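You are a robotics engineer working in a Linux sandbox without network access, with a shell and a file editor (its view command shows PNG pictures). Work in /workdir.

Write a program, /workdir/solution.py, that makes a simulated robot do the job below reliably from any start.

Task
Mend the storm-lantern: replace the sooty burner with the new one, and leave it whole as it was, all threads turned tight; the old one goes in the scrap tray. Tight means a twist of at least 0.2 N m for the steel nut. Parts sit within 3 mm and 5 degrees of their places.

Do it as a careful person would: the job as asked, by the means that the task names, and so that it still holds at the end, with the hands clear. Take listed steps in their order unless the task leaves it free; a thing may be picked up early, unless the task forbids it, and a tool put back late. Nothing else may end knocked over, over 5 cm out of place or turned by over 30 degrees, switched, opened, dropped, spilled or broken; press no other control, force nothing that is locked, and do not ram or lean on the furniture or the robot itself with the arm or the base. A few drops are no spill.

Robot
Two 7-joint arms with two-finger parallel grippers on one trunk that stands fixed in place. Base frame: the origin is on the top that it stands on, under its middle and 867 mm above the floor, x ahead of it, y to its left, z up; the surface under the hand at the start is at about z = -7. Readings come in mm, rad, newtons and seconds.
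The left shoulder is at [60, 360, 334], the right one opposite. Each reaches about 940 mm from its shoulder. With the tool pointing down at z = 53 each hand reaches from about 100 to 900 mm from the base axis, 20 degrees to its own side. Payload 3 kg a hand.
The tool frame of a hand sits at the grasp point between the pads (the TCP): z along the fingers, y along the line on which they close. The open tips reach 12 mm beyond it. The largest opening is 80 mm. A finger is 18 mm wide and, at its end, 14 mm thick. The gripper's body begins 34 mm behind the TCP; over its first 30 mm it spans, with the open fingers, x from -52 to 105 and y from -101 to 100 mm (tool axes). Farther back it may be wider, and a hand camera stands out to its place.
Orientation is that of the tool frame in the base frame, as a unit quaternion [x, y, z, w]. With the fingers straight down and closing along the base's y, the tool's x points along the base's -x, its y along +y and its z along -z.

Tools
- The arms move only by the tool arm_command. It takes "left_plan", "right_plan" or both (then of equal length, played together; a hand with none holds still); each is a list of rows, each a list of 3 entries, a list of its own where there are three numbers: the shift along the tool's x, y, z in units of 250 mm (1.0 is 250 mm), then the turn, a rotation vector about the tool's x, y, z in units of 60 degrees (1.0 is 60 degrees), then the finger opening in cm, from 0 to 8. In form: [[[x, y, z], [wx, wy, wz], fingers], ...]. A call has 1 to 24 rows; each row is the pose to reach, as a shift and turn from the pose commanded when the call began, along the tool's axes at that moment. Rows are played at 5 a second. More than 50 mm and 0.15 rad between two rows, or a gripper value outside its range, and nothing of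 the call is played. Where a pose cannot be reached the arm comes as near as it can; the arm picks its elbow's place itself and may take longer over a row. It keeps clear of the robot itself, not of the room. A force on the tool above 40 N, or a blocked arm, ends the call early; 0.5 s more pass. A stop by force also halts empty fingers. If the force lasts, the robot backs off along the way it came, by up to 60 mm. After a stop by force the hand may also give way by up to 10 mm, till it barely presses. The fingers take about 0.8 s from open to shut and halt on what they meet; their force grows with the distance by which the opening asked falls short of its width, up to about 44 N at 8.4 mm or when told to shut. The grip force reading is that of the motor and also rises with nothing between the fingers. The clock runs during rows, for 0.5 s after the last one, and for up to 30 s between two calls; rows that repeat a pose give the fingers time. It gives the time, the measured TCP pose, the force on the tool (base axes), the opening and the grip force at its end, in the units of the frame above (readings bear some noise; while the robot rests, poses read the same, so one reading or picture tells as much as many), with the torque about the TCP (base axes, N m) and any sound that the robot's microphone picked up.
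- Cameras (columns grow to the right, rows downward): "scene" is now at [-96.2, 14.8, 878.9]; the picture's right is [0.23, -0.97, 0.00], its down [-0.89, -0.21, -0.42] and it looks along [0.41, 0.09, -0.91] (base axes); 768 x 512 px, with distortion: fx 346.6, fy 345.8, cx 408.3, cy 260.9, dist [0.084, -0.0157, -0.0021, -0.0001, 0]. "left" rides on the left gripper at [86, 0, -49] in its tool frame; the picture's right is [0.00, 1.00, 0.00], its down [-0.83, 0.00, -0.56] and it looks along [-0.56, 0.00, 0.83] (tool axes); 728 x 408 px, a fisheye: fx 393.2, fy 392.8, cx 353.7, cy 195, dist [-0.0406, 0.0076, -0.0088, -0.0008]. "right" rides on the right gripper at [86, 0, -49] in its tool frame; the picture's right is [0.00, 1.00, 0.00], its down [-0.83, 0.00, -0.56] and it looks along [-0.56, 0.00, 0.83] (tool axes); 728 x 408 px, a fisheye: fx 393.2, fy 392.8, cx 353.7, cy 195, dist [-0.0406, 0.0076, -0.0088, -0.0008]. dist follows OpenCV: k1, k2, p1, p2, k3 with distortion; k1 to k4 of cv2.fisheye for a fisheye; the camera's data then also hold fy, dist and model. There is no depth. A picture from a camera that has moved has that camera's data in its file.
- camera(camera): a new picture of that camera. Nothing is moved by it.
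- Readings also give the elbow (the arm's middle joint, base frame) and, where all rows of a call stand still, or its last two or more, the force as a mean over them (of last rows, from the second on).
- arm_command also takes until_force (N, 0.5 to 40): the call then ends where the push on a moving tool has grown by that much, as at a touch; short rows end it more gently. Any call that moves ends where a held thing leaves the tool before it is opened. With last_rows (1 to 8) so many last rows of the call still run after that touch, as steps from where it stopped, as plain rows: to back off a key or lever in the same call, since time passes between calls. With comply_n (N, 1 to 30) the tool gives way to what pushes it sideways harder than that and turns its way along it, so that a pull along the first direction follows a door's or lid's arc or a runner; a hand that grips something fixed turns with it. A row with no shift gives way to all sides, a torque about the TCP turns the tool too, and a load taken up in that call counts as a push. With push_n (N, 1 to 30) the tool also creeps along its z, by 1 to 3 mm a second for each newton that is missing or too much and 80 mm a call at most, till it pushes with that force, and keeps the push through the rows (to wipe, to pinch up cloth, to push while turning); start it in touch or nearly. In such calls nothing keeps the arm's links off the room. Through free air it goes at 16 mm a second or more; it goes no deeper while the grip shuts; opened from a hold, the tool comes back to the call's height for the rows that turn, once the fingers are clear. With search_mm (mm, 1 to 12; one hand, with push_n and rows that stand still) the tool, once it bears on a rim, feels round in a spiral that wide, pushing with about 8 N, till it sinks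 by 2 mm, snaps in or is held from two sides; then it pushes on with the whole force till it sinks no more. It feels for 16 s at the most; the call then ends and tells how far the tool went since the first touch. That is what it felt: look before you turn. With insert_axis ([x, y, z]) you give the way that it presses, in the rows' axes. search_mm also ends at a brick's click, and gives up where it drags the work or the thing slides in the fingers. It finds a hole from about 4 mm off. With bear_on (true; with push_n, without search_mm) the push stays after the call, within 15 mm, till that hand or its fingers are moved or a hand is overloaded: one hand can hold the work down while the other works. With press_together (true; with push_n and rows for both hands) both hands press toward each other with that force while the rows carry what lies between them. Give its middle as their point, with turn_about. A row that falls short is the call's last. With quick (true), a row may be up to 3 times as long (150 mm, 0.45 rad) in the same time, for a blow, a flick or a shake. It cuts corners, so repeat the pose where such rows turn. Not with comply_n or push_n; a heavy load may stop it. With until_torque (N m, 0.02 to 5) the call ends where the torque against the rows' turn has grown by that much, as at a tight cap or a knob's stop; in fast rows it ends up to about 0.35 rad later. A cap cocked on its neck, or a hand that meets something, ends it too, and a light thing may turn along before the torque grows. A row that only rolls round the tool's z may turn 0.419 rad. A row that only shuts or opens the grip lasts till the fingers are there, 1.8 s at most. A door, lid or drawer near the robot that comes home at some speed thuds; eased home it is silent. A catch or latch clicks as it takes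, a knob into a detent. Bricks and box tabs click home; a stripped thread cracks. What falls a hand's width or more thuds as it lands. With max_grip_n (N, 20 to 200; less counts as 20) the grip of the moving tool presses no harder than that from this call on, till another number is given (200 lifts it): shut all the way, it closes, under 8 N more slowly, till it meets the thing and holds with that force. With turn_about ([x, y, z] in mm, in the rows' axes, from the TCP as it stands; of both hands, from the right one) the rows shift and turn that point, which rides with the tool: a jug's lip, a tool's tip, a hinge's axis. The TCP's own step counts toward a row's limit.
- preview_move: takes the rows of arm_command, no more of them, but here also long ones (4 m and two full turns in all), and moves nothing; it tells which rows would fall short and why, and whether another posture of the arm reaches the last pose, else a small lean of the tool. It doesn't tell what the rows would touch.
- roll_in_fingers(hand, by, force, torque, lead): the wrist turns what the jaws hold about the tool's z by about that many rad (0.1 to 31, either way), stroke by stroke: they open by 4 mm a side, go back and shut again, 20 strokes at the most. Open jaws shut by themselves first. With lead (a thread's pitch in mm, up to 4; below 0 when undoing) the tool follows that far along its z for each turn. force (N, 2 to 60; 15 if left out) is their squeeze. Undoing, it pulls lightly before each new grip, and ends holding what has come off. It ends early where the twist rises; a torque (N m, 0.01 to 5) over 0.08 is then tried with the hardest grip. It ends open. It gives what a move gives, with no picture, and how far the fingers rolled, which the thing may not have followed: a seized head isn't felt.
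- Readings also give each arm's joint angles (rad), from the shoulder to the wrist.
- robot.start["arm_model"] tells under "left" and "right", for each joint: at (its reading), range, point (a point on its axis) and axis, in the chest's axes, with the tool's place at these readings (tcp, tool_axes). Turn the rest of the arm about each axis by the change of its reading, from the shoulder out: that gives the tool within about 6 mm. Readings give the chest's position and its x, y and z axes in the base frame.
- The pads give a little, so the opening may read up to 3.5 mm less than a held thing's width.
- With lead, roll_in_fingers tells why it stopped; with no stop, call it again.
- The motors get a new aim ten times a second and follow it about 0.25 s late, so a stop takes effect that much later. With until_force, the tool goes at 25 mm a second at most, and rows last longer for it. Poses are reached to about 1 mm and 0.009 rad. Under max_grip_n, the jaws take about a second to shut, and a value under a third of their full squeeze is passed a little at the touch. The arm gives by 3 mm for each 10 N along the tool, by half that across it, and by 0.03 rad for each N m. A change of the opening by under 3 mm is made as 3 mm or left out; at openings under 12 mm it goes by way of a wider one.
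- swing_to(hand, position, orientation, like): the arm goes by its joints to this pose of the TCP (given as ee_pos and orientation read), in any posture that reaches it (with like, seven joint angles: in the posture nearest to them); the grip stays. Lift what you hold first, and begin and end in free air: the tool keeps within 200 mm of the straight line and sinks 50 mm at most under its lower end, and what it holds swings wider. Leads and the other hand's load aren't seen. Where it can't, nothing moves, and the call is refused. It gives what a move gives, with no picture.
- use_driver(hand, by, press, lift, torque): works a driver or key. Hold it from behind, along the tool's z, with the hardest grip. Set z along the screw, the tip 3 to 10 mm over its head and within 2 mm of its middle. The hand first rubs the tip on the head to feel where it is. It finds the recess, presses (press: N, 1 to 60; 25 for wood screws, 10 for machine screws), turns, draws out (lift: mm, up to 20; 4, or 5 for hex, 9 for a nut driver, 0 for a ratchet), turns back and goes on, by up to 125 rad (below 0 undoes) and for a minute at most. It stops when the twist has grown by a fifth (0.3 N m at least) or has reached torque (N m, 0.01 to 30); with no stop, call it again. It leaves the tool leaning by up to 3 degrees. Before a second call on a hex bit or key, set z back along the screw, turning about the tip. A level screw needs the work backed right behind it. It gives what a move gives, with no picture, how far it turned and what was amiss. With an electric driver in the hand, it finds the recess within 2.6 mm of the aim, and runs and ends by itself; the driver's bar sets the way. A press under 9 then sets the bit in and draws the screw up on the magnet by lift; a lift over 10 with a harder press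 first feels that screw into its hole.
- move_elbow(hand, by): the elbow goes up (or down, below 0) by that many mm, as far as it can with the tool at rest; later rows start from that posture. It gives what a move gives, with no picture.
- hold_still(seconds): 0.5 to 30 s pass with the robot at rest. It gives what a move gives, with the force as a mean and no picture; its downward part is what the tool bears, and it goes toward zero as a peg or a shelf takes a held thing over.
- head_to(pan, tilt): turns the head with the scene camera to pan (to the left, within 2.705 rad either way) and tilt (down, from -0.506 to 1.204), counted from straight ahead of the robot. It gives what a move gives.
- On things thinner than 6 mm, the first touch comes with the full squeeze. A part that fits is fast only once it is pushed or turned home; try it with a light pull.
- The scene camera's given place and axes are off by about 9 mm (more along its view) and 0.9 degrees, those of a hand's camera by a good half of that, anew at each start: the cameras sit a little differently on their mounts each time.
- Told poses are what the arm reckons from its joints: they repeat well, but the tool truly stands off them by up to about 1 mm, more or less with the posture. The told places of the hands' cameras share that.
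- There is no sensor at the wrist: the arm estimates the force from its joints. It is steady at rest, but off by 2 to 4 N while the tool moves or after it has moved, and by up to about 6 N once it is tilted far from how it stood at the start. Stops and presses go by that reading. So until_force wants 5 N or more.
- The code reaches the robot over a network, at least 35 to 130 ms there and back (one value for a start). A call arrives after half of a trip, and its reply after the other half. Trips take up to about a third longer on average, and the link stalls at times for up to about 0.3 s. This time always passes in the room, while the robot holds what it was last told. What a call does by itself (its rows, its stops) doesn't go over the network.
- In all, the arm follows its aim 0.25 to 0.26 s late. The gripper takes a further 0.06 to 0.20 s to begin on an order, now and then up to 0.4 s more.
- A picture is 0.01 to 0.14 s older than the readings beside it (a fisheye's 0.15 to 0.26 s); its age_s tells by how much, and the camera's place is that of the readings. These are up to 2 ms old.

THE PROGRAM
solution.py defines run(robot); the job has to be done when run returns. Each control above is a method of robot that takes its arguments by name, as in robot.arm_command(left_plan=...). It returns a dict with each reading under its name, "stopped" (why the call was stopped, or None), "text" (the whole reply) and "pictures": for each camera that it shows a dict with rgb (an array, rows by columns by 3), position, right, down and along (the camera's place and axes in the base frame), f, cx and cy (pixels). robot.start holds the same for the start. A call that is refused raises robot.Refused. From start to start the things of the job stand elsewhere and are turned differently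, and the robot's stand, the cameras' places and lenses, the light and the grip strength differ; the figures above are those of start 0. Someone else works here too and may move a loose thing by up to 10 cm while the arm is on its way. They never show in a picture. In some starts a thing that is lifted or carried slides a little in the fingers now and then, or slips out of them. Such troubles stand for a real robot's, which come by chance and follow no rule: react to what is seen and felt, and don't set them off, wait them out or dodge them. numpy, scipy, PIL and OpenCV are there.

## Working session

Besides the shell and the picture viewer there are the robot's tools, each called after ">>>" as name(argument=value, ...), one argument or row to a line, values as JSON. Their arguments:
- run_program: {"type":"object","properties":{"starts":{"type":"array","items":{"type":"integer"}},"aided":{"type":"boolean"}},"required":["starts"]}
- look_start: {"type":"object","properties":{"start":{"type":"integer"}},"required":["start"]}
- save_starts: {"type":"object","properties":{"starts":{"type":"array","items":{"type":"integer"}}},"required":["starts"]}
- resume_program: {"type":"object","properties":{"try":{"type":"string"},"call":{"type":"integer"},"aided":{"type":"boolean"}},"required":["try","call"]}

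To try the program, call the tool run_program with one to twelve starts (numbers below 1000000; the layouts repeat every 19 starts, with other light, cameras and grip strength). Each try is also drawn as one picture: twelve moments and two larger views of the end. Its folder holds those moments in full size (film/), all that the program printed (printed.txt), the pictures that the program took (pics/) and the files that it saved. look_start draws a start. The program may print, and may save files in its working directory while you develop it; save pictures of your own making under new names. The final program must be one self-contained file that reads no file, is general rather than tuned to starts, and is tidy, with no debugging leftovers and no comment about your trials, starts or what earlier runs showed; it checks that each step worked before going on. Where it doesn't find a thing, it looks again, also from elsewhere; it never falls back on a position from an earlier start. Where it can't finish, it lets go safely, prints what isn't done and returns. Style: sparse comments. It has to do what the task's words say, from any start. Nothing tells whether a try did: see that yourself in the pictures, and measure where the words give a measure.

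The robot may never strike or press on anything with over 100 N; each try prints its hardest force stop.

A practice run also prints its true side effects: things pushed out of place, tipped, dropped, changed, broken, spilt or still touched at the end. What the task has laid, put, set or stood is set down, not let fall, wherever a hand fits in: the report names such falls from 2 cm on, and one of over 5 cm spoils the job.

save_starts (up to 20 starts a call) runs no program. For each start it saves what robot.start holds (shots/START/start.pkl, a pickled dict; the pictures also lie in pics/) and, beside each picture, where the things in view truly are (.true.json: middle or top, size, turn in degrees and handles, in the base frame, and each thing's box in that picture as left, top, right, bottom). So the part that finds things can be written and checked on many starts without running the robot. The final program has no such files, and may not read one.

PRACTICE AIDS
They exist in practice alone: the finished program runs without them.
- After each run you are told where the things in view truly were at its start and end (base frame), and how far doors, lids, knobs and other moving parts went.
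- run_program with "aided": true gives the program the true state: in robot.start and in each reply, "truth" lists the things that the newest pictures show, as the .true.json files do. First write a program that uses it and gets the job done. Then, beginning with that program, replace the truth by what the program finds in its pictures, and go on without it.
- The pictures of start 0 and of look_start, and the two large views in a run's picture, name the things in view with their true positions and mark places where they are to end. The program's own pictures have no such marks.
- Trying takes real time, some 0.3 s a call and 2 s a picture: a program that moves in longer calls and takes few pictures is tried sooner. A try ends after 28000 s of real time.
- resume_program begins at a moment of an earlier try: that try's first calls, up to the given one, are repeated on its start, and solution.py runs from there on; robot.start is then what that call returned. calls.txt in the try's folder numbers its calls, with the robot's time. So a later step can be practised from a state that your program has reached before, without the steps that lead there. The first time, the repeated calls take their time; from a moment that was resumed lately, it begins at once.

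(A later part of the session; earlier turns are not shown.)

>>> run_program(
  starts=[96,97,98,99,100,101,102,103,104,105,106,107],
  aided=false,
)

```text
start 96: the program ran to its end; ended at 1200 s after 723 calls; force stops 0; side effects: none; picture: runs/032_start96/film.png
truly, at the start (base frame, mm): red lantern tank middle [248.0, -30.0, 96.0], turned -102.0 degrees; new burner middle [302.0, 185.0, 26.0], turned -39.0 degrees; glass chimney middle [248.0, -30.0, 107.0], turned -102.0 degrees; red lantern hood middle [248.0, -30.0, 176.0], turned -102.0 degrees; steel nut middle [259.0, 24.0, 176.0], turned -102.0 degrees; steel nut middle [237.0, -84.0, 176.0], turned -102.0 degrees; sooty burner middle [248.0, -30.0, 65.0], turned -102.0 degrees; scrap top [240.0, -207.0, 7.0], turned -110.0 degrees; nut cracker lever middle [660.0, 17.0, 200.0], turned to -75.0 degrees (shut -75.0, open 4.0); pressing cup middle [647.0, 287.0, 196.0], slid to 82.0 (shut 0.0, open 82.0); soda maker head middle [746.0, -306.0, 320.0], turned to 80.0 degrees (shut 0.0, open 80.0); filter tap middle [615.0, -541.0, 181.0], turned to 0.0 degrees (shut 0.0, open 90.0); gas button middle [801.0, -300.0, 329.0], slid to -0.0 (shut 0.0, open 5.0); tumbler middle [601.0, 151.0, 37.0], turned -84.0 degrees; filter top middle [754.0, -526.0, 344.0], turned -84.0 degrees; soda bottle middle [569.0, -204.0, 94.0], turned -84.0 degrees
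truly, at the end (base frame, mm): red lantern tank middle [250.0, -29.0, 96.0], turned -104.0 degrees; new burner middle [250.0, -29.0, 65.0], turned 26.0 degrees; glass chimney middle [250.0, -29.0, 107.0], turned 91.0 degrees; red lantern hood middle [250.0, -29.0, 176.0], turned -104.0 degrees; steel nut middle [263.0, 25.0, 176.0], turned 96.0 degrees; steel nut middle [237.0, -82.0, 176.0], turned 80.0 degrees; sooty burner middle [241.0, -207.0, 30.0], turned -13.0 degrees; scrap top [240.0, -208.0, 7.0], turned -110.0 degrees; wind-up lamp switch middle [585.0, -725.0, 127.0], turned to -11.0 degrees (shut -11.0, open 11.0); water jug middle [438.0, -650.0, 69.0], turned 66.0 degrees; filter tap middle [615.0, -541.0, 181.0], turned to 0.0 degrees (shut 0.0, open 90.0)
truly, parts that move: nut cracker lever turns from -75 (shut) to 4 (open) degrees: -75 at the start, -75 to -75 on the way, -75 at the end; pressing cup slides from 0 (shut) to 82 (open) mm: 82 at the start, 82 to 82 on the way, 82 at the end; soda maker head turns from 0 (shut) to 80 (open) degrees: 80 at the start, 80 to 80 on the way, 80 at the end; filter tap turns from 0 (shut) to 90 (open) degrees: 0 at the start, 0 to 0 on the way, 0 at the end; gas button slides from 0 (shut) to 5 (open) mm: -0 at the start, -0 to -0 on the way, -0 at the end; wind-up lamp switch turns from -11 (shut) to 11 (open) degrees: -11 at the start, -11 to -11 on the way, -11 at the end
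The lantern is mended

start 97: the program ran to its end; ended at 1144 s after 727 calls; force stops 0; side effects: none; picture: runs/032_start97/film.png
truly, at the start (base frame, mm): red lantern tank middle [234.0, -165.0, 99.0], turned -130.0 degrees; new burner middle [218.0, 16.0, 30.0], turned 145.0 degrees; glass chimney middle [234.0, -165.0, 111.0], turned -130.0 degrees; red lantern hood middle [234.0, -165.0, 179.0], turned -130.0 degrees; steel nut middle [270.0, -123.0, 179.0], turned -130.0 degrees; steel nut middle [199.0, -208.0, 179.0], turned -130.0 degrees; sooty burner middle [234.0, -165.0, 68.0], turned -130.0 degrees; scrap top [276.0, -361.0, 11.0], turned -88.0 degrees; nut cracker lever middle [675.0, 0.0, 204.0], turned to -75.0 degrees (shut -75.0, open 4.0); soda maker head middle [751.0, -326.0, 324.0], turned to 80.0 degrees (shut 0.0, open 80.0); soda bottle middle [577.0, -218.0, 98.0], turned -86.0 degrees; filter tap middle [613.0, -557.0, 185.0], turned to 0.0 degrees (shut 0.0, open 90.0); pecan middle [583.0, -93.0, 8.0], turned -6.0 degrees; pressing cup middle [671.0, 270.0, 199.0], slid to 82.0 (shut 0.0, open 82.0); nut cracker middle [621.0, -5.0, 35.0], turned -86.0 degrees; pecan middle [628.0, -89.0, 8.0], turned -6.0 degrees
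truly, at the end (base frame, mm): red lantern tank middle [243.0, -168.0, 99.0], turned -136.0 degrees; new burner middle [243.0, -168.0, 68.0], turned 129.0 degrees; glass chimney middle [244.0, -168.0, 111.0], turned -126.0 degrees; red lantern hood middle [244.0, -167.0, 179.0], turned -136.0 degrees; steel nut middle [282.0, -130.0, 179.0], turned -24.0 degrees; steel nut middle [203.0, -206.0, 179.0], turned -66.0 degrees; sooty burner middle [276.0, -362.0, 34.0], turned -95.0 degrees; scrap top [277.0, -361.0, 11.0], turned -88.0 degrees; wind-up lamp switch middle [578.0, -740.0, 130.0], turned to -11.0 degrees (shut -11.0, open 11.0); water jug middle [432.0, -660.0, 73.0], turned 64.0 degrees; filter tap middle [613.0, -557.0, 185.0], turned to 0.0 degrees (shut 0.0, open 90.0); wind-up lamp middle [579.0, -770.0, 63.0], turned -86.0 degrees; filter top middle [753.0, -546.0, 348.0], turned -86.0 degrees
truly, parts that move: nut cracker lever turns from -75 (shut) to 4 (open) degrees: -75 at the start, -75 to -75 on the way, -75 at the end; soda maker head turns from 0 (shut) to 80 (open) degrees: 80 at the start, 80 to 80 on the way, 80 at the end; filter tap turns from 0 (shut) to 90 (open) degrees: 0 at the start, 0 to 0 on the way, 0 at the end; pressing cup slides from 0 (shut) to 82 (open) mm: 82 at the start, 82 to 82 on the way, 82 at the end; wind-up lamp switch turns from -11 (shut) to 11 (open) degrees: -11 at the start, -11 to -11 on the way, -11 at the end
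The lantern is mended

start 98: the program ran to its end; ended at 1329 s after 841 calls; force stops 0; side effects: none; picture: runs/032_start98/film.png
truly, at the start (base frame, mm): red lantern tank middle [273.0, 106.0, 101.0], turned -105.0 degrees; new burner middle [243.0, 342.0, 31.0], turned -178.0 degrees; glass chimney middle [273.0, 106.0, 112.0], turned -105.0 degrees; red lantern hood middle [273.0, 106.0, 181.0], turned -105.0 degrees; steel nut middle [287.0, 159.0, 181.0], turned -105.0 degrees; steel nut middle [259.0, 53.0, 181.0], turned -105.0 degrees; sooty burner middle [273.0, 106.0, 70.0], turned -105.0 degrees; scrap top [289.0, -154.0, 12.0], turned -94.0 degrees; soda maker head middle [710.0, -203.0, 325.0], turned to 80.0 degrees (shut 0.0, open 80.0); gas button middle [765.0, -205.0, 334.0], slid to -0.0 (shut 0.0, open 5.0); pressing cup middle [703.0, 398.0, 201.0], slid to 82.0 (shut 0.0, open 82.0); filter top middle [685.0, -422.0, 349.0], turned -93.0 degrees; soda maker middle [702.0, -202.0, 164.0], turned -93.0 degrees; nut cracker lever middle [674.0, 129.0, 205.0], turned to -75.0 degrees (shut -75.0, open 4.0); orange half middle [516.0, 429.0, 30.0], turned -93.0 degrees; soda bottle middle [551.0, -75.0, 99.0], turned -93.0 degrees
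truly, at the end (base frame, mm): red lantern tank middle [275.0, 107.0, 101.0], turned -107.0 degrees; new burner middle [275.0, 107.0, 70.0], turned 51.0 degrees; glass chimney middle [274.0, 108.0, 112.0], turned -103.0 degrees; red lantern hood middle [274.0, 107.0, 181.0], turned -107.0 degrees; steel nut middle [291.0, 160.0, 181.0], turned -41.0 degrees; steel nut middle [259.0, 55.0, 181.0], turned -39.0 degrees; sooty burner middle [290.0, -154.0, 35.0], turned -130.0 degrees; scrap top [290.0, -153.0, 12.0], turned -94.0 degrees; wind-up lamp switch middle [487.0, -593.0, 132.0], turned to -11.0 degrees (shut -11.0, open 11.0); lamp crank middle [481.0, -729.0, 48.0], turned to -0.0 degrees (shut 0.0, open 360.0); coffee caddy middle [389.0, 653.0, 42.0], turned -93.0 degrees; wind-up lamp middle [485.0, -623.0, 64.0], turned -93.0 degrees; coffee bean jar middle [523.0, 737.0, 49.0], turned -93.0 degrees
truly, parts that move: soda maker head turns from 0 (shut) to 80 (open) degrees: 80 at the start, 80 to 80 on the way, 80 at the end; gas button slides from 0 (shut) to 5 (open) mm: -0 at the start, -0 to -0 on the way, -0 at the end; pressing cup slides from 0 (shut) to 82 (open) mm: 82 at the start, 82 to 82 on the way, 82 at the end; nut cracker lever turns from -75 (shut) to 4 (open) degrees: -75 at the start, -75 to -75 on the way, -75 at the end; filter tap turns from 0 (shut) to 90 (open) degrees: 0 at the start, 0 to 0 on the way, 0 at the end; wind-up lamp switch turns from -11 (shut) to 11 (open) degrees: -11 at the start, -11 to -11 on the way, -11 at the end; lamp crank turns from 0 (shut) to 360 (open) degrees: -0 at the start, -0 to -0 on the way, -0 at the end
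The lantern is mended

start 99: the program ran to its end; ended at 1210 s after 755 calls; force stops 0; side effects: none; picture: runs/032_start99/film.png
truly, at the start (base frame, mm): red lantern tank middle [224.0, 190.0, 100.0], turned -79.0 degrees; new burner middle [189.0, 366.0, 30.0], turned -163.0 degrees; glass chimney middle [224.0, 190.0, 111.0], turned -79.0 degrees; red lantern hood middle [224.0, 190.0, 180.0], turned -79.0 degrees; steel nut middle [213.0, 244.0, 180.0], turned -79.0 degrees; steel nut middle [235.0, 136.0, 180.0], turned -79.0 degrees; sooty burner middle [224.0, 190.0, 69.0], turned -79.0 degrees; scrap top [214.0, 3.0, 11.0], turned -108.0 degrees; pressing cup middle [666.0, 456.0, 200.0], slid to 82.0 (shut 0.0, open 82.0); nut cracker lever middle [659.0, 186.0, 205.0], turned to -75.0 degrees (shut -75.0, open 4.0); orange half middle [477.0, 472.0, 29.0], turned -88.0 degrees; orange half middle [474.0, 547.0, 29.0], turned -88.0 degrees; orange half middle [410.0, 507.0, 29.0], turned -88.0 degrees; soda maker head middle [722.0, -142.0, 324.0], turned to 80.0 degrees (shut 0.0, open 80.0); round serving board middle [454.0, 509.0, 4.0], turned -88.0 degrees; soda bottle middle [553.0, -28.0, 98.0], turned -88.0 degrees
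truly, at the end (base frame, mm): red lantern tank middle [225.0, 190.0, 100.0], turned -79.0 degrees; new burner middle [226.0, 190.0, 69.0], turned 58.0 degrees; glass chimney middle [226.0, 191.0, 111.0], turned -87.0 degrees; red lantern hood middle [226.0, 190.0, 180.0], turned -79.0 degrees; steel nut middle [215.0, 244.0, 180.0], turned -3.0 degrees; steel nut middle [236.0, 136.0, 180.0], turned -47.0 degrees; sooty burner middle [214.0, 3.0, 34.0], turned -84.0 degrees; scrap top [214.0, 4.0, 11.0], turned -108.0 degrees; wind-up lamp switch middle [531.0, -549.0, 131.0], turned to -11.0 degrees (shut -11.0, open 11.0); coffee bean jar middle [459.0, 779.0, 48.0], turned -88.0 degrees; coffee caddy middle [333.0, 685.0, 41.0], turned -88.0 degrees; lamp crank middle [535.0, -686.0, 47.0], turned to -0.0 degrees (shut 0.0, open 360.0)
truly, parts that move: pressing cup slides from 0 (shut) to 82 (open) mm: 82 at the start, 82 to 82 on the way, 82 at the end; nut cracker lever turns from -75 (shut) to 4 (open) degrees: -75 at the start, -75 to -75 on the way, -75 at the end; soda maker head turns from 0 (shut) to 80 (open) degrees: 80 at the start, 80 to 80 on the way, 80 at the end; gas button slides from 0 (shut) to 5 (open) mm: -0 at the start, -0 to -0 on the way, -0 at the end; wind-up lamp switch turns from -11 (shut) to 11 (open) degrees: -11 at the start, -11 to -11 on the way, -11 at the end; filter tap turns from 0 (shut) to 90 (open) degrees: 0 at the start, 0 to 0 on the way, 0 at the end; lamp crank turns from 0 (shut) to 360 (open) degrees: -0 at the start, -0 to -0 on the way, -0 at the end
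The lantern is mended

start 100: the program ran to its end; ended at 1267 s after 784 calls; force stops 0; side effects: none; picture: runs/032_start100/film.png
truly, at the start (base frame, mm): red lantern tank middle [258.0, 32.0, 96.0], turned -114.0 degrees; new burner middle [182.0, 175.0, 27.0], turned 65.0 degrees; glass chimney middle [258.0, 32.0, 108.0], turned -114.0 degrees; red lantern hood middle [258.0, 32.0, 176.0], turned -114.0 degrees; steel nut middle [280.0, 82.0, 176.0], turned -114.0 degrees; steel nut middle [236.0, -19.0, 176.0], turned -114.0 degrees; sooty burner middle [258.0, 32.0, 65.0], turned -114.0 degrees; scrap top [296.0, -145.0, 8.0], turned -91.0 degrees; soda maker head middle [700.0, -178.0, 321.0], turned to 80.0 degrees (shut 0.0, open 80.0); pressing cup middle [675.0, 423.0, 196.0], slid to 82.0 (shut 0.0, open 82.0); nut cracker lever middle [654.0, 153.0, 201.0], turned to -75.0 degrees (shut -75.0, open 4.0); gas button middle [755.0, -178.0, 329.0], slid to -0.0 (shut 0.0, open 5.0); filter top middle [681.0, -397.0, 345.0], turned -91.0 degrees; filter tap middle [541.0, -395.0, 182.0], turned to 0.0 degrees (shut 0.0, open 90.0); filter crock middle [658.0, -397.0, 215.0], turned -91.0 degrees; tumbler middle [613.0, 294.0, 37.0], turned -91.0 degrees
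truly, at the end (base frame, mm): red lantern tank middle [256.0, 31.0, 96.0], turned -116.0 degrees; new burner middle [257.0, 31.0, 65.0], turned 80.0 degrees; glass chimney middle [257.0, 31.0, 108.0], turned 110.0 degrees; red lantern hood middle [257.0, 30.0, 176.0], turned -116.0 degrees; steel nut middle [281.0, 81.0, 176.0], turned 171.0 degrees; steel nut middle [232.0, -18.0, 176.0], turned -138.0 degrees; sooty burner middle [296.0, -146.0, 31.0], turned -137.0 degrees; scrap top [296.0, -145.0, 8.0], turned -91.0 degrees; wind-up lamp switch middle [488.0, -574.0, 127.0], turned to -11.0 degrees (shut -11.0, open 11.0); lamp crank middle [485.0, -710.0, 44.0], turned to -0.0 degrees (shut 0.0, open 360.0); coffee bean jar middle [486.0, 756.0, 45.0], turned -91.0 degrees; coffee caddy middle [355.0, 669.0, 37.0], turned -91.0 degrees; wind-up lamp middle [487.0, -604.0, 60.0], turned -91.0 degrees
truly, parts that move: soda maker head turns from 0 (shut) to 80 (open) degrees: 80 at the start, 80 to 80 on the way, 80 at the end; pressing cup slides from 0 (shut) to 82 (open) mm: 82 at the start, 82 to 82 on the way, 82 at the end; nut cracker lever turns from -75 (shut) to 4 (open) degrees: -75 at the start, -75 to -75 on the way, -75 at the end; gas button slides from 0 (shut) to 5 (open) mm: -0 at the start, -0 to -0 on the way, -0 at the end; filter tap turns from 0 (shut) to 90 (open) degrees: 0 at the start, 0 to 0 on the way, 0 at the end; wind-up lamp switch turns from -11 (shut) to 11 (open) degrees: -11 at the start, -11 to -11 on the way, -11 at the end; lamp crank turns from 0 (shut) to 360 (open) degrees: -0 at the start, -0 to -0 on the way, -0 at the end
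The lantern is mended

start 101: the program ran to its end; ended at 1636 s after 1003 calls; force stops 0; side effects: none; picture: runs/032_start101/film.png
truly, at the start (base frame, mm): red lantern tank middle [292.0, -80.0, 92.0], turned -91.0 degrees; new burner middle [214.0, 108.0, 22.0], turned 67.0 degrees; glass chimney middle [292.0, -80.0, 103.0], turned -91.0 degrees; red lantern hood middle [292.0, -80.0, 172.0], turned -91.0 degrees; steel nut middle [293.0, -25.0, 172.0], turned -91.0 degrees; steel nut middle [291.0, -135.0, 172.0], turned -91.0 degrees; sooty burner middle [292.0, -80.0, 61.0], turned -91.0 degrees; scrap top [363.0, -280.0, 3.0], turned -80.0 degrees; nut cracker lever middle [655.0, 83.0, 197.0], turned to -75.0 degrees (shut -75.0, open 4.0); pressing cup middle [622.0, 352.0, 192.0], slid to 82.0 (shut 0.0, open 82.0); filter tap middle [652.0, -476.0, 178.0], turned to 0.0 degrees (shut 0.0, open 90.0); soda bottle middle [581.0, -144.0, 90.0], turned -80.0 degrees; nut cracker middle [602.0, 74.0, 28.0], turned -80.0 degrees; soda maker head middle [765.0, -232.0, 316.0], turned to 80.0 degrees (shut 0.0, open 80.0); tumbler middle [586.0, 213.0, 33.0], turned -80.0 degrees; pecan middle [573.0, -18.0, 1.0], turned 0.0 degrees
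truly, at the end (base frame, mm): red lantern tank middle [294.0, -80.0, 92.0], turned -92.0 degrees; new burner middle [294.0, -81.0, 61.0], turned -22.0 degrees; glass chimney middle [294.0, -80.0, 103.0], turned -102.0 degrees; red lantern hood middle [294.0, -79.0, 172.0], turned -92.0 degrees; steel nut middle [297.0, -25.0, 172.0], turned -42.0 degrees; steel nut middle [292.0, -135.0, 172.0], turned -106.0 degrees; sooty burner middle [364.0, -281.0, 26.0], turned -34.0 degrees; scrap top [364.0, -280.0, 3.0], turned -80.0 degrees; wind-up lamp switch middle [636.0, -662.0, 123.0], turned to -11.0 degrees (shut -11.0, open 11.0); water jug middle [483.0, -598.0, 65.0], turned 70.0 degrees; coffee bean jar middle [370.0, 641.0, 40.0], turned -80.0 degrees
truly, parts that move: nut cracker lever turns from -75 (shut) to 4 (open) degrees: -75 at the start, -75 to -75 on the way, -75 at the end; pressing cup slides from 0 (shut) to 82 (open) mm: 82 at the start, 82 to 82 on the way, 82 at the end; filter tap turns from 0 (shut) to 90 (open) degrees: 0 at the start, 0 to 0 on the way, 0 at the end; soda maker head turns from 0 (shut) to 80 (open) degrees: 80 at the start, 80 to 80 on the way, 80 at the end; wind-up lamp switch turns from -11 (shut) to 11 (open) degrees: -11 at the start, -11 to -11 on the way, -11 at the end
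Trying again: the nut left the fingers
Trying again: the new burner left the fingers
Trying again: the new burner is not where it was
Trying again: the new burner is not where it was
Trying again: the new burner left the fingers
Trying again: no hand can get at the new burner
Trying again: no hand can get at the new burner
Trying again: the new burner left the fingers
Trying again: the hood left the fingers
The lantern is mended

start 102: the program ran to its end; ended at 2536 s after 1579 calls; force stops 0; side effects: none; picture: runs/032_start102/film.png
truly, at the start (base frame, mm): red lantern tank middle [225.0, -183.0, 97.0], turned -69.0 degrees; new burner middle [169.0, -20.0, 28.0], turned -67.0 degrees; glass chimney middle [225.0, -183.0, 109.0], turned -69.0 degrees; red lantern hood middle [225.0, -183.0, 177.0], turned -69.0 degrees; steel nut middle [205.0, -132.0, 177.0], turned -69.0 degrees; steel nut middle [245.0, -235.0, 177.0], turned -69.0 degrees; sooty burner middle [225.0, -183.0, 66.0], turned -69.0 degrees; scrap top [275.0, -343.0, 9.0], turned -83.0 degrees; nut cracker lever middle [639.0, 10.0, 202.0], turned to -75.0 degrees (shut -75.0, open 4.0); filter tap middle [604.0, -549.0, 183.0], turned to 0.0 degrees (shut 0.0, open 90.0); water jug middle [429.0, -661.0, 71.0], turned 67.0 degrees; mug middle [460.0, -473.0, 42.0], turned -63.0 degrees; soda bottle middle [552.0, -213.0, 96.0], turned -83.0 degrees; wind-up lamp switch middle [577.0, -734.0, 128.0], turned to -11.0 degrees (shut -11.0, open 11.0); pecan middle [552.0, -87.0, 6.0], turned -3.0 degrees; wiping cloth middle [322.0, -526.0, -2.0], its own corners [[235.0, -453.0, 2.0], [249.0, -609.0, -2.0], [406.0, -597.0, 1.0], [391.0, -441.0, -2.0]], 100%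 lying open
truly, at the end (base frame, mm): red lantern tank middle [255.0, -156.0, 97.0], turned -34.0 degrees; new burner middle [256.0, -156.0, 66.0], turned -107.0 degrees; glass chimney middle [255.0, -157.0, 109.0], turned 0.0 degrees; red lantern hood middle [255.0, -156.0, 177.0], turned -34.0 degrees; steel nut middle [210.0, -125.0, 177.0], turned -163.0 degrees; steel nut middle [301.0, -187.0, 177.0], turned -6.0 degrees; sooty burner middle [275.0, -344.0, 32.0], turned -17.0 degrees; scrap top [275.0, -343.0, 9.0], turned -83.0 degrees; wind-up lamp switch middle [577.0, -734.0, 128.0], turned to -11.0 degrees (shut -11.0, open 11.0); water jug middle [429.0, -661.0, 71.0], turned 67.0 degrees; filter tap middle [604.0, -549.0, 183.0], turned to 0.0 degrees (shut 0.0, open 90.0); wind-up lamp middle [581.0, -763.0, 61.0], turned -83.0 degrees; filter top middle [743.0, -532.0, 346.0], turned -83.0 degrees
truly, parts that move: nut cracker lever turns from -75 (shut) to 4 (open) degrees: -75 at the start, -75 to -75 on the way, -75 at the end; filter tap turns from 0 (shut) to 90 (open) degrees: 0 at the start, 0 to 0 on the way, 0 at the end; wind-up lamp switch turns from -11 (shut) to 11 (open) degrees: -11 at the start, -11 to -11 on the way, -11 at the end; soda maker head turns from 0 (shut) to 80 (open) degrees: 80 at the start, 80 to 80 on the way, 80 at the end; pressing cup slides from 0 (shut) to 82 (open) mm: 82 at the start, 82 to 82 on the way, 82 at the end
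The new burner is out of its socket: opening the lantern again
Trying again: the nut has not followed its thread
Trying again: the lantern is not where it was
Trying again: the nut has not followed its thread
Trying again: no hand can get at the new burner
Trying again: no hand can get at the new burner
Trying again: no hand can get at the new burner
The lantern is mended

start 103: the program ran to its end; ended at 1292 s after 779 calls; force stops 1, the hardest at 309 N; side effects: none; picture: runs/032_start103/film.png
truly, at the start (base frame, mm): red lantern tank middle [276.0, 38.0, 97.0], turned -91.0 degrees; new burner middle [171.0, 290.0, 27.0], turned 152.0 degrees; glass chimney middle [276.0, 38.0, 108.0], turned -91.0 degrees; red lantern hood middle [276.0, 38.0, 177.0], turned -91.0 degrees; steel nut middle [276.0, 93.0, 177.0], turned -91.0 degrees; steel nut middle [275.0, -17.0, 177.0], turned -91.0 degrees; sooty burner middle [276.0, 38.0, 66.0], turned -91.0 degrees; scrap top [331.0, -131.0, 8.0], turned -83.0 degrees; nut cracker lever middle [645.0, 214.0, 202.0], turned to -75.0 degrees (shut -75.0, open 4.0); filter top middle [747.0, -328.0, 345.0], turned -83.0 degrees; filter tap middle [608.0, -345.0, 182.0], turned to 0.0 degrees (shut 0.0, open 90.0); soda maker head middle [735.0, -108.0, 321.0], turned to 80.0 degrees (shut 0.0, open 80.0); pressing cup middle [628.0, 484.0, 197.0], slid to 82.0 (shut 0.0, open 82.0); filter crock middle [724.0, -331.0, 215.0], turned -83.0 degrees; tumbler middle [584.0, 348.0, 38.0], turned -83.0 degrees; nut cracker middle [591.0, 207.0, 33.0], turned -83.0 degrees
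truly, at the end (base frame, mm): red lantern tank middle [277.0, 39.0, 97.0], turned -94.0 degrees; new burner middle [278.0, 38.0, 66.0], turned 100.0 degrees; glass chimney middle [276.0, 38.0, 108.0], turned 33.0 degrees; red lantern hood middle [277.0, 38.0, 177.0], turned -95.0 degrees; steel nut middle [280.0, 94.0, 177.0], turned -120.0 degrees; steel nut middle [274.0, -16.0, 177.0], turned 128.0 degrees; sooty burner middle [331.0, -132.0, 31.0], turned -27.0 degrees; scrap top [331.0, -131.0, 8.0], turned -83.0 degrees; coffee bean jar middle [395.0, 788.0, 45.0], turned -83.0 degrees; coffee caddy middle [277.0, 683.0, 38.0], turned -83.0 degrees; wind-up lamp switch middle [580.0, -529.0, 128.0], turned to -11.0 degrees (shut -11.0, open 11.0)
truly, parts that move: nut cracker lever turns from -75 (shut) to 4 (open) degrees: -75 at the start, -75 to -75 on the way, -75 at the end; filter tap turns from 0 (shut) to 90 (open) degrees: 0 at the start, 0 to 0 on the way, 0 at the end; soda maker head turns from 0 (shut) to 80 (open) degrees: 80 at the start, 80 to 80 on the way, 80 at the end; pressing cup slides from 0 (shut) to 82 (open) mm: 82 at the start, 82 to 82 on the way, 82 at the end; wind-up lamp switch turns from -11 (shut) to 11 (open) degrees: -11 at the start, -11 to -11 on the way, -11 at the end; lamp crank turns from 0 (shut) to 360 (open) degrees: -0 at the start, -0 to -0 on the way, -0 at the end
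Trying again: stopped in row 3 (right hand): the force on the tool passed its limit at 309 N (the readings are from after the stop); the commanded pose is now the measured one
The lantern is mended

start 104: the program ran to its end; ended at 1269 s after 784 calls; force stops 0; side effects: none; picture: runs/032_start104/film.png
truly, at the start (base frame, mm): red lantern tank middle [219.0, -134.0, 94.0], turned -65.0 degrees; new burner middle [150.0, 46.0, 24.0], turned -78.0 degrees; glass chimney middle [219.0, -134.0, 105.0], turned -65.0 degrees; red lantern hood middle [219.0, -134.0, 174.0], turned -65.0 degrees; steel nut middle [196.0, -85.0, 174.0], turned -65.0 degrees; steel nut middle [243.0, -184.0, 174.0], turned -65.0 degrees; sooty burner middle [219.0, -134.0, 63.0], turned -65.0 degrees; scrap top [312.0, -290.0, 5.0], turned -148.0 degrees; nut cracker lever middle [638.0, -39.0, 198.0], turned to -75.0 degrees (shut -75.0, open 4.0); pressing cup middle [589.0, 226.0, 194.0], slid to 82.0 (shut 0.0, open 82.0); soda maker head middle [768.0, -347.0, 318.0], turned to 80.0 degrees (shut 0.0, open 80.0); filter tap middle [671.0, -598.0, 179.0], turned to 0.0 degrees (shut 0.0, open 90.0); soda bottle middle [579.0, -271.0, 92.0], turned -76.0 degrees; tumbler middle [562.0, 86.0, 35.0], turned -76.0 degrees; nut cracker middle [586.0, -52.0, 30.0], turned -76.0 degrees; mug middle [519.0, -540.0, 38.0], turned -56.0 degrees
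truly, at the end (base frame, mm): red lantern tank middle [225.0, -133.0, 94.0], turned -73.0 degrees; new burner middle [225.0, -132.0, 63.0], turned -61.0 degrees; glass chimney middle [225.0, -133.0, 105.0], turned -161.0 degrees; red lantern hood middle [225.0, -132.0, 174.0], turned -73.0 degrees; steel nut middle [209.0, -80.0, 174.0], turned -24.0 degrees; steel nut middle [241.0, -185.0, 174.0], turned 164.0 degrees; sooty burner middle [311.0, -290.0, 28.0], turned 38.0 degrees; scrap top [312.0, -290.0, 5.0], turned -148.0 degrees; water jug middle [510.0, -731.0, 67.0], turned 74.0 degrees; filter tap middle [671.0, -598.0, 179.0], turned to 0.0 degrees (shut 0.0, open 90.0); wind-up lamp switch middle [667.0, -785.0, 125.0], turned to -11.0 degrees (shut -11.0, open 11.0)
truly, parts that move: nut cracker lever turns from -75 (shut) to 4 (open) degrees: -75 at the start, -75 to -75 on the way, -75 at the end; pressing cup slides from 0 (shut) to 82 (open) mm: 82 at the start, 82 to 82 on the way, 82 at the end; soda maker head turns from 0 (shut) to 80 (open) degrees: 80 at the start, 80 to 80 on the way, 80 at the end; filter tap turns from 0 (shut) to 90 (open) degrees: 0 at the start, 0 to 0 on the way, 0 at the end; wind-up lamp switch turns from -11 (shut) to 11 (open) degrees: -11 at the start, -11 to -11 on the way, -11 at the end
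The lantern is mended

start 105: the program ran to its end; ended at 1279 s after 814 calls; force stops 0; side effects: none; picture: runs/032_start105/film.png
truly, at the start (base frame, mm): red lantern tank middle [238.0, -118.0, 93.0], turned -83.0 degrees; new burner middle [189.0, 36.0, 23.0], turned 93.0 degrees; glass chimney middle [238.0, -118.0, 104.0], turned -83.0 degrees; red lantern hood middle [238.0, -118.0, 173.0], turned -83.0 degrees; steel nut middle [232.0, -63.0, 173.0], turned -83.0 degrees; steel nut middle [244.0, -173.0, 173.0], turned -83.0 degrees; sooty burner middle [238.0, -118.0, 62.0], turned -83.0 degrees; scrap top [282.0, -346.0, 4.0], turned -87.0 degrees; nut cracker lever middle [639.0, -45.0, 198.0], turned to -75.0 degrees (shut -75.0, open 4.0); filter tap middle [584.0, -602.0, 178.0], turned to 0.0 degrees (shut 0.0, open 90.0); mug middle [442.0, -520.0, 37.0], turned -65.0 degrees; soda maker head middle [719.0, -369.0, 317.0], turned to 80.0 degrees (shut 0.0, open 80.0); scrap tray middle [282.0, -346.0, 11.0], turned -87.0 degrees; wiping cloth middle [303.0, -568.0, -6.0], its own corners [[218.0, -492.0, -3.0], [226.0, -649.0, -6.0], [383.0, -643.0, -4.0], [375.0, -486.0, -6.0]], 100% lying open; soda bottle middle [544.0, -264.0, 91.0], turned -85.0 degrees; gas button middle [774.0, -364.0, 326.0], slid to -0.0 (shut 0.0, open 5.0)
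truly, at the end (base frame, mm): red lantern tank middle [237.0, -118.0, 93.0], turned -90.0 degrees; new burner middle [236.0, -118.0, 62.0], turned 33.0 degrees; glass chimney middle [236.0, -119.0, 104.0], turned 164.0 degrees; red lantern hood middle [237.0, -118.0, 173.0], turned -90.0 degrees; steel nut middle [237.0, -63.0, 173.0], turned -61.0 degrees; steel nut middle [237.0, -173.0, 173.0], turned -151.0 degrees; sooty burner middle [283.0, -347.0, 27.0], turned -11.0 degrees; scrap top [282.0, -346.0, 4.0], turned -87.0 degrees; wind-up lamp switch middle [550.0, -785.0, 124.0], turned to -11.0 degrees (shut -11.0, open 11.0); filter tap middle [584.0, -602.0, 178.0], turned to 0.0 degrees (shut 0.0, open 90.0); water jug middle [404.0, -707.0, 66.0], turned 65.0 degrees; filter top middle [723.0, -590.0, 341.0], turned -85.0 degrees; wind-up lamp middle [552.0, -815.0, 56.0], turned -85.0 degrees
truly, parts that move: nut cracker lever turns from -75 (shut) to 4 (open) degrees: -75 at the start, -75 to -75 on the way, -75 at the end; filter tap turns from 0 (shut) to 90 (open) degrees: 0 at the start, 0 to 0 on the way, 0 at the end; soda maker head turns from 0 (shut) to 80 (open) degrees: 80 at the start, 80 to 80 on the way, 80 at the end; gas button slides from 0 (shut) to 5 (open) mm: -0 at the start, -0 to -0 on the way, -0 at the end; wind-up lamp switch turns from -11 (shut) to 11 (open) degrees: -11 at the start, -11 to -11 on the way, -11 at the end; pressing cup slides from 0 (shut) to 82 (open) mm: 82 at the start, 82 to 82 on the way, 82 at the end
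Trying again: the hand met something
The lantern is mended

start 106: the program ran to its end; ended at 1282 s after 812 calls; force stops 0; side effects: none; picture: runs/032_start106/film.png
truly, at the start (base frame, mm): red lantern tank middle [260.0, 55.0, 100.0], turned -79.0 degrees; new burner middle [367.0, 315.0, 14.0], turned -12.0 degrees; glass chimney middle [260.0, 55.0, 111.0], turned -79.0 degrees; red lantern hood middle [260.0, 55.0, 180.0], turned -79.0 degrees; steel nut middle [250.0, 109.0, 180.0], turned -79.0 degrees; steel nut middle [271.0, 1.0, 180.0], turned -79.0 degrees; sooty burner middle [260.0, 55.0, 69.0], turned -79.0 degrees; scrap top [309.0, -89.0, 11.0], turned -84.0 degrees; filter top middle [753.0, -300.0, 348.0], turned -82.0 degrees; soda maker head middle [738.0, -80.0, 324.0], turned to 80.0 degrees (shut 0.0, open 80.0); filter tap middle [615.0, -320.0, 185.0], turned to 0.0 degrees (shut 0.0, open 90.0); gas button middle [792.0, -73.0, 332.0], slid to -0.0 (shut 0.0, open 5.0); filter crock middle [731.0, -304.0, 218.0], turned -82.0 degrees; pressing cup middle [621.0, 509.0, 200.0], slid to 82.0 (shut 0.0, open 82.0); nut cracker lever middle [642.0, 239.0, 204.0], turned to -75.0 degrees (shut -75.0, open 4.0); soda maker middle [730.0, -82.0, 163.0], turned -82.0 degrees
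truly, at the end (base frame, mm): red lantern tank middle [260.0, 53.0, 100.0], turned -82.0 degrees; new burner middle [261.0, 53.0, 69.0], turned 69.0 degrees; glass chimney middle [261.0, 52.0, 111.0], turned 82.0 degrees; red lantern hood middle [262.0, 53.0, 180.0], turned -82.0 degrees; steel nut middle [253.0, 107.0, 180.0], turned -21.0 degrees; steel nut middle [268.0, -2.0, 180.0], turned -26.0 degrees; sooty burner middle [309.0, -90.0, 34.0], turned -18.0 degrees; scrap top [310.0, -89.0, 11.0], turned -84.0 degrees; coffee bean jar middle [382.0, 809.0, 48.0], turned -82.0 degrees; pressing cup middle [621.0, 509.0, 200.0], slid to 82.0 (shut 0.0, open 82.0); coffee caddy middle [266.0, 702.0, 41.0], turned -82.0 degrees
truly, parts that move: soda maker head turns from 0 (shut) to 80 (open) degrees: 80 at the start, 80 to 80 on the way, 80 at the end; filter tap turns from 0 (shut) to 90 (open) degrees: 0 at the start, 0 to 0 on the way, 0 at the end; gas button slides from 0 (shut) to 5 (open) mm: -0 at the start, -0 to -0 on the way, -0 at the end; pressing cup slides from 0 (shut) to 82 (open) mm: 82 at the start, 82 to 82 on the way, 82 at the end; nut cracker lever turns from -75 (shut) to 4 (open) degrees: -75 at the start, -75 to -75 on the way, -75 at the end; wind-up lamp switch turns from -11 (shut) to 11 (open) degrees: -11 at the start, -11 to -11 on the way, -11 at the end; lamp crank turns from 0 (shut) to 360 (open) degrees: -0 at the start, -0 to -0 on the way, -0 at the end
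The lantern is mended

start 107: the program ran to its end; ended at 1303 s after 794 calls; force stops 0; side effects: none; picture: runs/032_start107/film.png
truly, at the start (base frame, mm): red lantern tank middle [237.0, -95.0, 94.0], turned -56.0 degrees; new burner middle [188.0, 38.0, 25.0], turned 54.0 degrees; glass chimney middle [237.0, -95.0, 106.0], turned -56.0 degrees; red lantern hood middle [237.0, -95.0, 174.0], turned -56.0 degrees; steel nut middle [206.0, -49.0, 174.0], turned -56.0 degrees; steel nut middle [267.0, -141.0, 174.0], turned -56.0 degrees; sooty burner middle [237.0, -95.0, 63.0], turned -56.0 degrees; scrap top [289.0, -254.0, 6.0], turned 78.0 degrees; nut cracker lever middle [680.0, -25.0, 199.0], turned to -75.0 degrees (shut -75.0, open 4.0); mug middle [529.0, -517.0, 39.0], turned -60.0 degrees; filter tap middle [677.0, -585.0, 180.0], turned to 0.0 degrees (shut 0.0, open 90.0); soda bottle middle [606.0, -252.0, 93.0], turned -80.0 degrees; soda maker head middle [790.0, -340.0, 319.0], turned to 80.0 degrees (shut 0.0, open 80.0); wiping cloth middle [395.0, -579.0, -4.0], its own corners [[303.0, -511.0, -1.0], [326.0, -666.0, -4.0], [482.0, -645.0, -2.0], [458.0, -489.0, -4.0]], 100% lying open; pressing cup middle [646.0, 243.0, 194.0], slid to 82.0 (shut 0.0, open 82.0); scrap tray middle [289.0, -254.0, 13.0], turned 78.0 degrees
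truly, at the end (base frame, mm): red lantern tank middle [240.0, -91.0, 94.0], turned -60.0 degrees; new burner middle [240.0, -92.0, 63.0], turned -180.0 degrees; glass chimney middle [240.0, -92.0, 106.0], turned -58.0 degrees; red lantern hood middle [240.0, -91.0, 174.0], turned -60.0 degrees; steel nut middle [213.0, -44.0, 174.0], turned -52.0 degrees; steel nut middle [267.0, -139.0, 174.0], turned -64.0 degrees; sooty burner middle [287.0, -255.0, 29.0], turned -176.0 degrees; scrap top [289.0, -254.0, 6.0], turned 78.0 degrees; water jug middle [509.0, -707.0, 68.0], turned 70.0 degrees; wind-up lamp switch middle [662.0, -771.0, 125.0], turned to -11.0 degrees (shut -11.0, open 11.0); filter tap middle [677.0, -585.0, 180.0], turned to 0.0 degrees (shut 0.0, open 90.0)
truly, parts that move: nut cracker lever turns from -75 (shut) to 4 (open) degrees: -75 at the start, -75 to -75 on the way, -75 at the end; filter tap turns from 0 (shut) to 90 (open) degrees: 0 at the start, 0 to 0 on the way, 0 at the end; soda maker head turns from 0 (shut) to 80 (open) degrees: 80 at the start, 80 to 80 on the way, 80 at the end; pressing cup slides from 0 (shut) to 82 (open) mm: 82 at the start, 82 to 82 on the way, 82 at the end; wind-up lamp switch turns from -11 (shut) to 11 (open) degrees: -11 at the start, -11 to -11 on the way, -11 at the end
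The lantern is mended
```

```bash
cd /workdir; ls runs/032_start103 | head; grep -n "309" runs/032_start103/calls.txt | cut -c1-300 | head; head -5 runs/032_start103/calls.txt | cut -c1-400; cat dev/ctx.sh dev/hook.py; cat pl.sh
```

```text
calls.txt
film
film.png
pics
printed.txt
solution.py
160:160 309.3 s arm_command
309:309 557.7 s arm_command
1 3.0 s arm_command
2 6.1 s arm_command
3 9.9 s arm_command
4 12.0 s swing_to
5 13.6 s arm_command
#!/bin/bash
cd /workdir; ./pl.sh $1 ${5:-200} | awk -v p="$2" -v b=$3 -v e=$4 '$0 ~ p && !f {f=NR} {a[NR]=$0} END {for(i=f-b;i<=f+e;i++) print a[i]}'


# ======== dev hook
import pickle, time, traceback
np.set_printoptions(precision=1, suppress=True, linewidth=220)
LOG, STATE = [], dict(truth=[], clock=0, t0=time.time())
NAMES = {'lantern': ('red lantern tank', 92.7), 'hood': ('red lantern hood', 21.5), 'nut': ('steel nut', 7.5), 'chimney': ('glass chimney', 55), 'sooty burner': ('sooty burner', 23), 'new burner': ('new burner', 23), 'scrap tray': ('scrap tray', 11), 'burner stand': ('x', 7)}
def err(t):
    n, h = NAMES[t.name]
    if t.pose is None: return t.name + ' None'
    c = carry(t.world, UP * h)
    ts = sorted([x for x in STATE['truth'] if x['name'] == n and 'centre' in x], key=lambda x: norm(c - x['centre']))
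    if not ts: return '%s at %s y%.1f t%.0f' % (t.name, c, bearing(t.world[:3, 0]), t.tilt)
    x = ts[0]
    return '%s %s err %s' % (t.name, np.array(x['centre'], int), c - x['centre']) + ('' if t.round else ' yaw %d e%.1f' % (x['yaw'], wrap(bearing(t.world[:3, 0]) - x['yaw'], 180))) + (' tilt %.0f/%d' % (t.tilt, x.get('tilt', 0)) if t.tilt > .6 or x.get('tilt') else '')
import builtins
OUT = open('log.txt', 'w')
def print(*a): builtins.print(*a, file=OUT, flush=True)
def say(*a): print('%6.1f' % STATE['clock'], *a)
class Spy:
    def __init__(s, r): s.r, s.start, s.Refused, s.n = r, r.start, r.Refused, 0
    def __getattr__(s, name):
        def call(**k):
            s.n += 1
            try: rep = getattr(s.r, name)(**k)
            except s.Refused as e: say('REFUSED', name, str(e)[:150]); raise
            if rep.get('truth'): STATE['truth'] = rep['truth']
            STATE['clock'] = rep.get('clock', STATE['clock']); STATE['n'] = s.n
            if name == 'arm_command':
                side = 'left' if 'left_plan' in k else 'right'
                LOG.append(dict(kind='call', n=s.n, side=side, args=k, rep={a: b for a, b in rep.items() if a != 'pictures'}))
                extra = [l for l in rep['text'].split('\n') if not l.startswith(('clock', 'left_', 'right_', 'chest', 'head ', 'left joints', 'right joints', 'hardest press', 'stops so far'))]
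                if extra or rep['stopped']: say('   #%d' % s.n, side, np.array(rep[side + '_ee_pos']), 'f', rep[side + '_wrist_force'], [e[:110] for e in extra])
            for l in rep['text'].split('\n'):
                if l.startswith('hardest press') and STATE.get('hp') != l: STATE['hp'] = l; say('   #%d' % s.n, name, 'HP', l)
            if name == 'swing_to': say('   swing', k['hand'][0], np.array(rep[k['hand'] + '_joint angles']), np.array(rep[k['hand'] + '_ee_pos'], int), rep['stopped'] or '')
            if name == 'preview_move' and 'fall short' in rep['text']: say('   preview', rep['text'][:200].replace('\n', ' '))
            return rep
        return call
def wrap_method(cls, name, after):
    old = getattr(cls, name)
    def new(self, *a, **k):
        out = None
        try:
            out = old(self, *a, **k)
            return out
        finally:
            try: after(self, out, *a, **k)
            except Exception: traceback.print_exc()
    setattr(cls, name, new)
def state():
    j = STATE['job']
    return [(t.name, t.pose, getattr(t.base, 'name', getattr(t.base, 'side', None)), t.lost) for t in j.things]
def on_snap(arm, v):
    STATE['view'] = v
    LOG.append(dict(kind='pic', n=STATE['n'], side=arm.side, lens={k: x for k, x in v.lens.items() if k != 'rgb'}, tool=v.tool, camera=arm.camera.pose, opening=arm.opening, truth=STATE['truth'], before=state()))
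def on_watch(j, out, arm, t, *a, **k):
    v = [STATE['view']]; [l for l in LOG if l['kind'] == 'pic'][-1]['after'] = state()
    ts = list(dict.fromkeys([x for x in (t.base, t, arm.load) if isinstance(x, Thing)]))
    say('  watch #%d' % STATE['n'], arm.side[0], ' | '.join('%s s%.2f' % (err(x), match(v, x, [x] + j.others(x))) + (' rel %s' % carry(x.pose, UP * x.height) if x.base else '') for x in ts))
wrap_method(Arm, 'snap', on_snap)
wrap_method(Handler, 'watch', on_watch)
wrap_method(Handler, '__init__', lambda j, o, *a: STATE.update(job=j))
wrap_method(Handler, 'locate', lambda j, o, t, *a: say(' located #%d' % STATE['n'], 'LOST' * bool(t.lost), err(t), 's%.2f' % match([STATE['view']], t, [t] + j.others(t)) if t.pose is not None else ''))
wrap_method(Repair, 'review', lambda j, o: say(' review #%d' % STATE['n'], err(j.new), 's%.2f' % match([STATE['view']], j.new, j.scene)))
plain_find = find
def find(views, t, *a, **k):
    s = plain_find(views, t, *a, **k); say('  find #%d' % STATE['n'], len(views), 's%.2f' % s, err(t)); return s
wrap_method(Repair, 'calibrate', lambda j, o: say(' calibrated', *[x for arm in j.arms for x in (arm.camera.pose[:3, 3], rotvec(arm.camera.pose))], err(j.lantern)))
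wrap_method(Repair, 'attempt', lambda j, o, step: say('DONE #%d' % STATE['n'], getattr(step, 'func', step).__name__, [getattr(a, 'name', a) for a in getattr(step, 'args', [])], 'real %.0f' % (time.time() - STATE['t0'])))
wrap_method(Bench, 'chart', lambda b, o, *a: LOG.append(dict(kind='bench', **vars(b))))
def on_grip(arm, o, part, *a):
    rep = [l for l in LOG if l['kind'] == 'call'][-1]['rep']
    say('  grip #%d' % STATE['n'], arm.side[0], arm.world[:3, 3], 'off', (arm.world - arm.aim)[:3, 3], 'yaw %.0f lean %.0f' % (arm.polar(arm.world)[5], norm(arm.polar(arm.world)[3:5])), 'w', arm.opening, 'gf', rep[arm.side + '_finger_force'], 'f', np.array(rep[arm.side + '_wrist_force']), 'elb %.0f' % rep[arm.side + '_elbow'][2], err(part))
wrap_method(Arm, 'grip', on_grip)
wrap_method(Arm, 'revolve', lambda arm, o, angle, *a, **k: arm.opening < 28 and say('  turn', angle, 'w', arm.opening, 'tz', arm.twist, [(int(x['centre'][2]), int(x['yaw'])) for x in STATE['truth'] if x['name'] in ('steel nut', 'red lantern tank')]))
wrap_method(Handler, 'fish', lambda j, o, part: say(' FISH #%d' % STATE['n'], err(part)))
plain_run = run
def run(robot):
    try:
        plain_run(Spy(robot))
    except Exception:
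        print(traceback.format_exc())
    finally:
        pickle.dump(LOG, open('log.pkl', 'wb'))
#!/bin/sh
grep -v '^ *$' runs/$1/log.txt | sed "s/'hardest press[^']*',* *//; s/'stops so far[^']*',* *//; s/'stopped in row [0-9]* ([a-z]* hand): the force on the tool changed by.*/TOUCH/; s/stopped in row//" | grep -v '\[\]$' | sed 's/  */ /g; s/\[ /[/g; s/ \]/]/g' | cut -c1-${2:-210}
```

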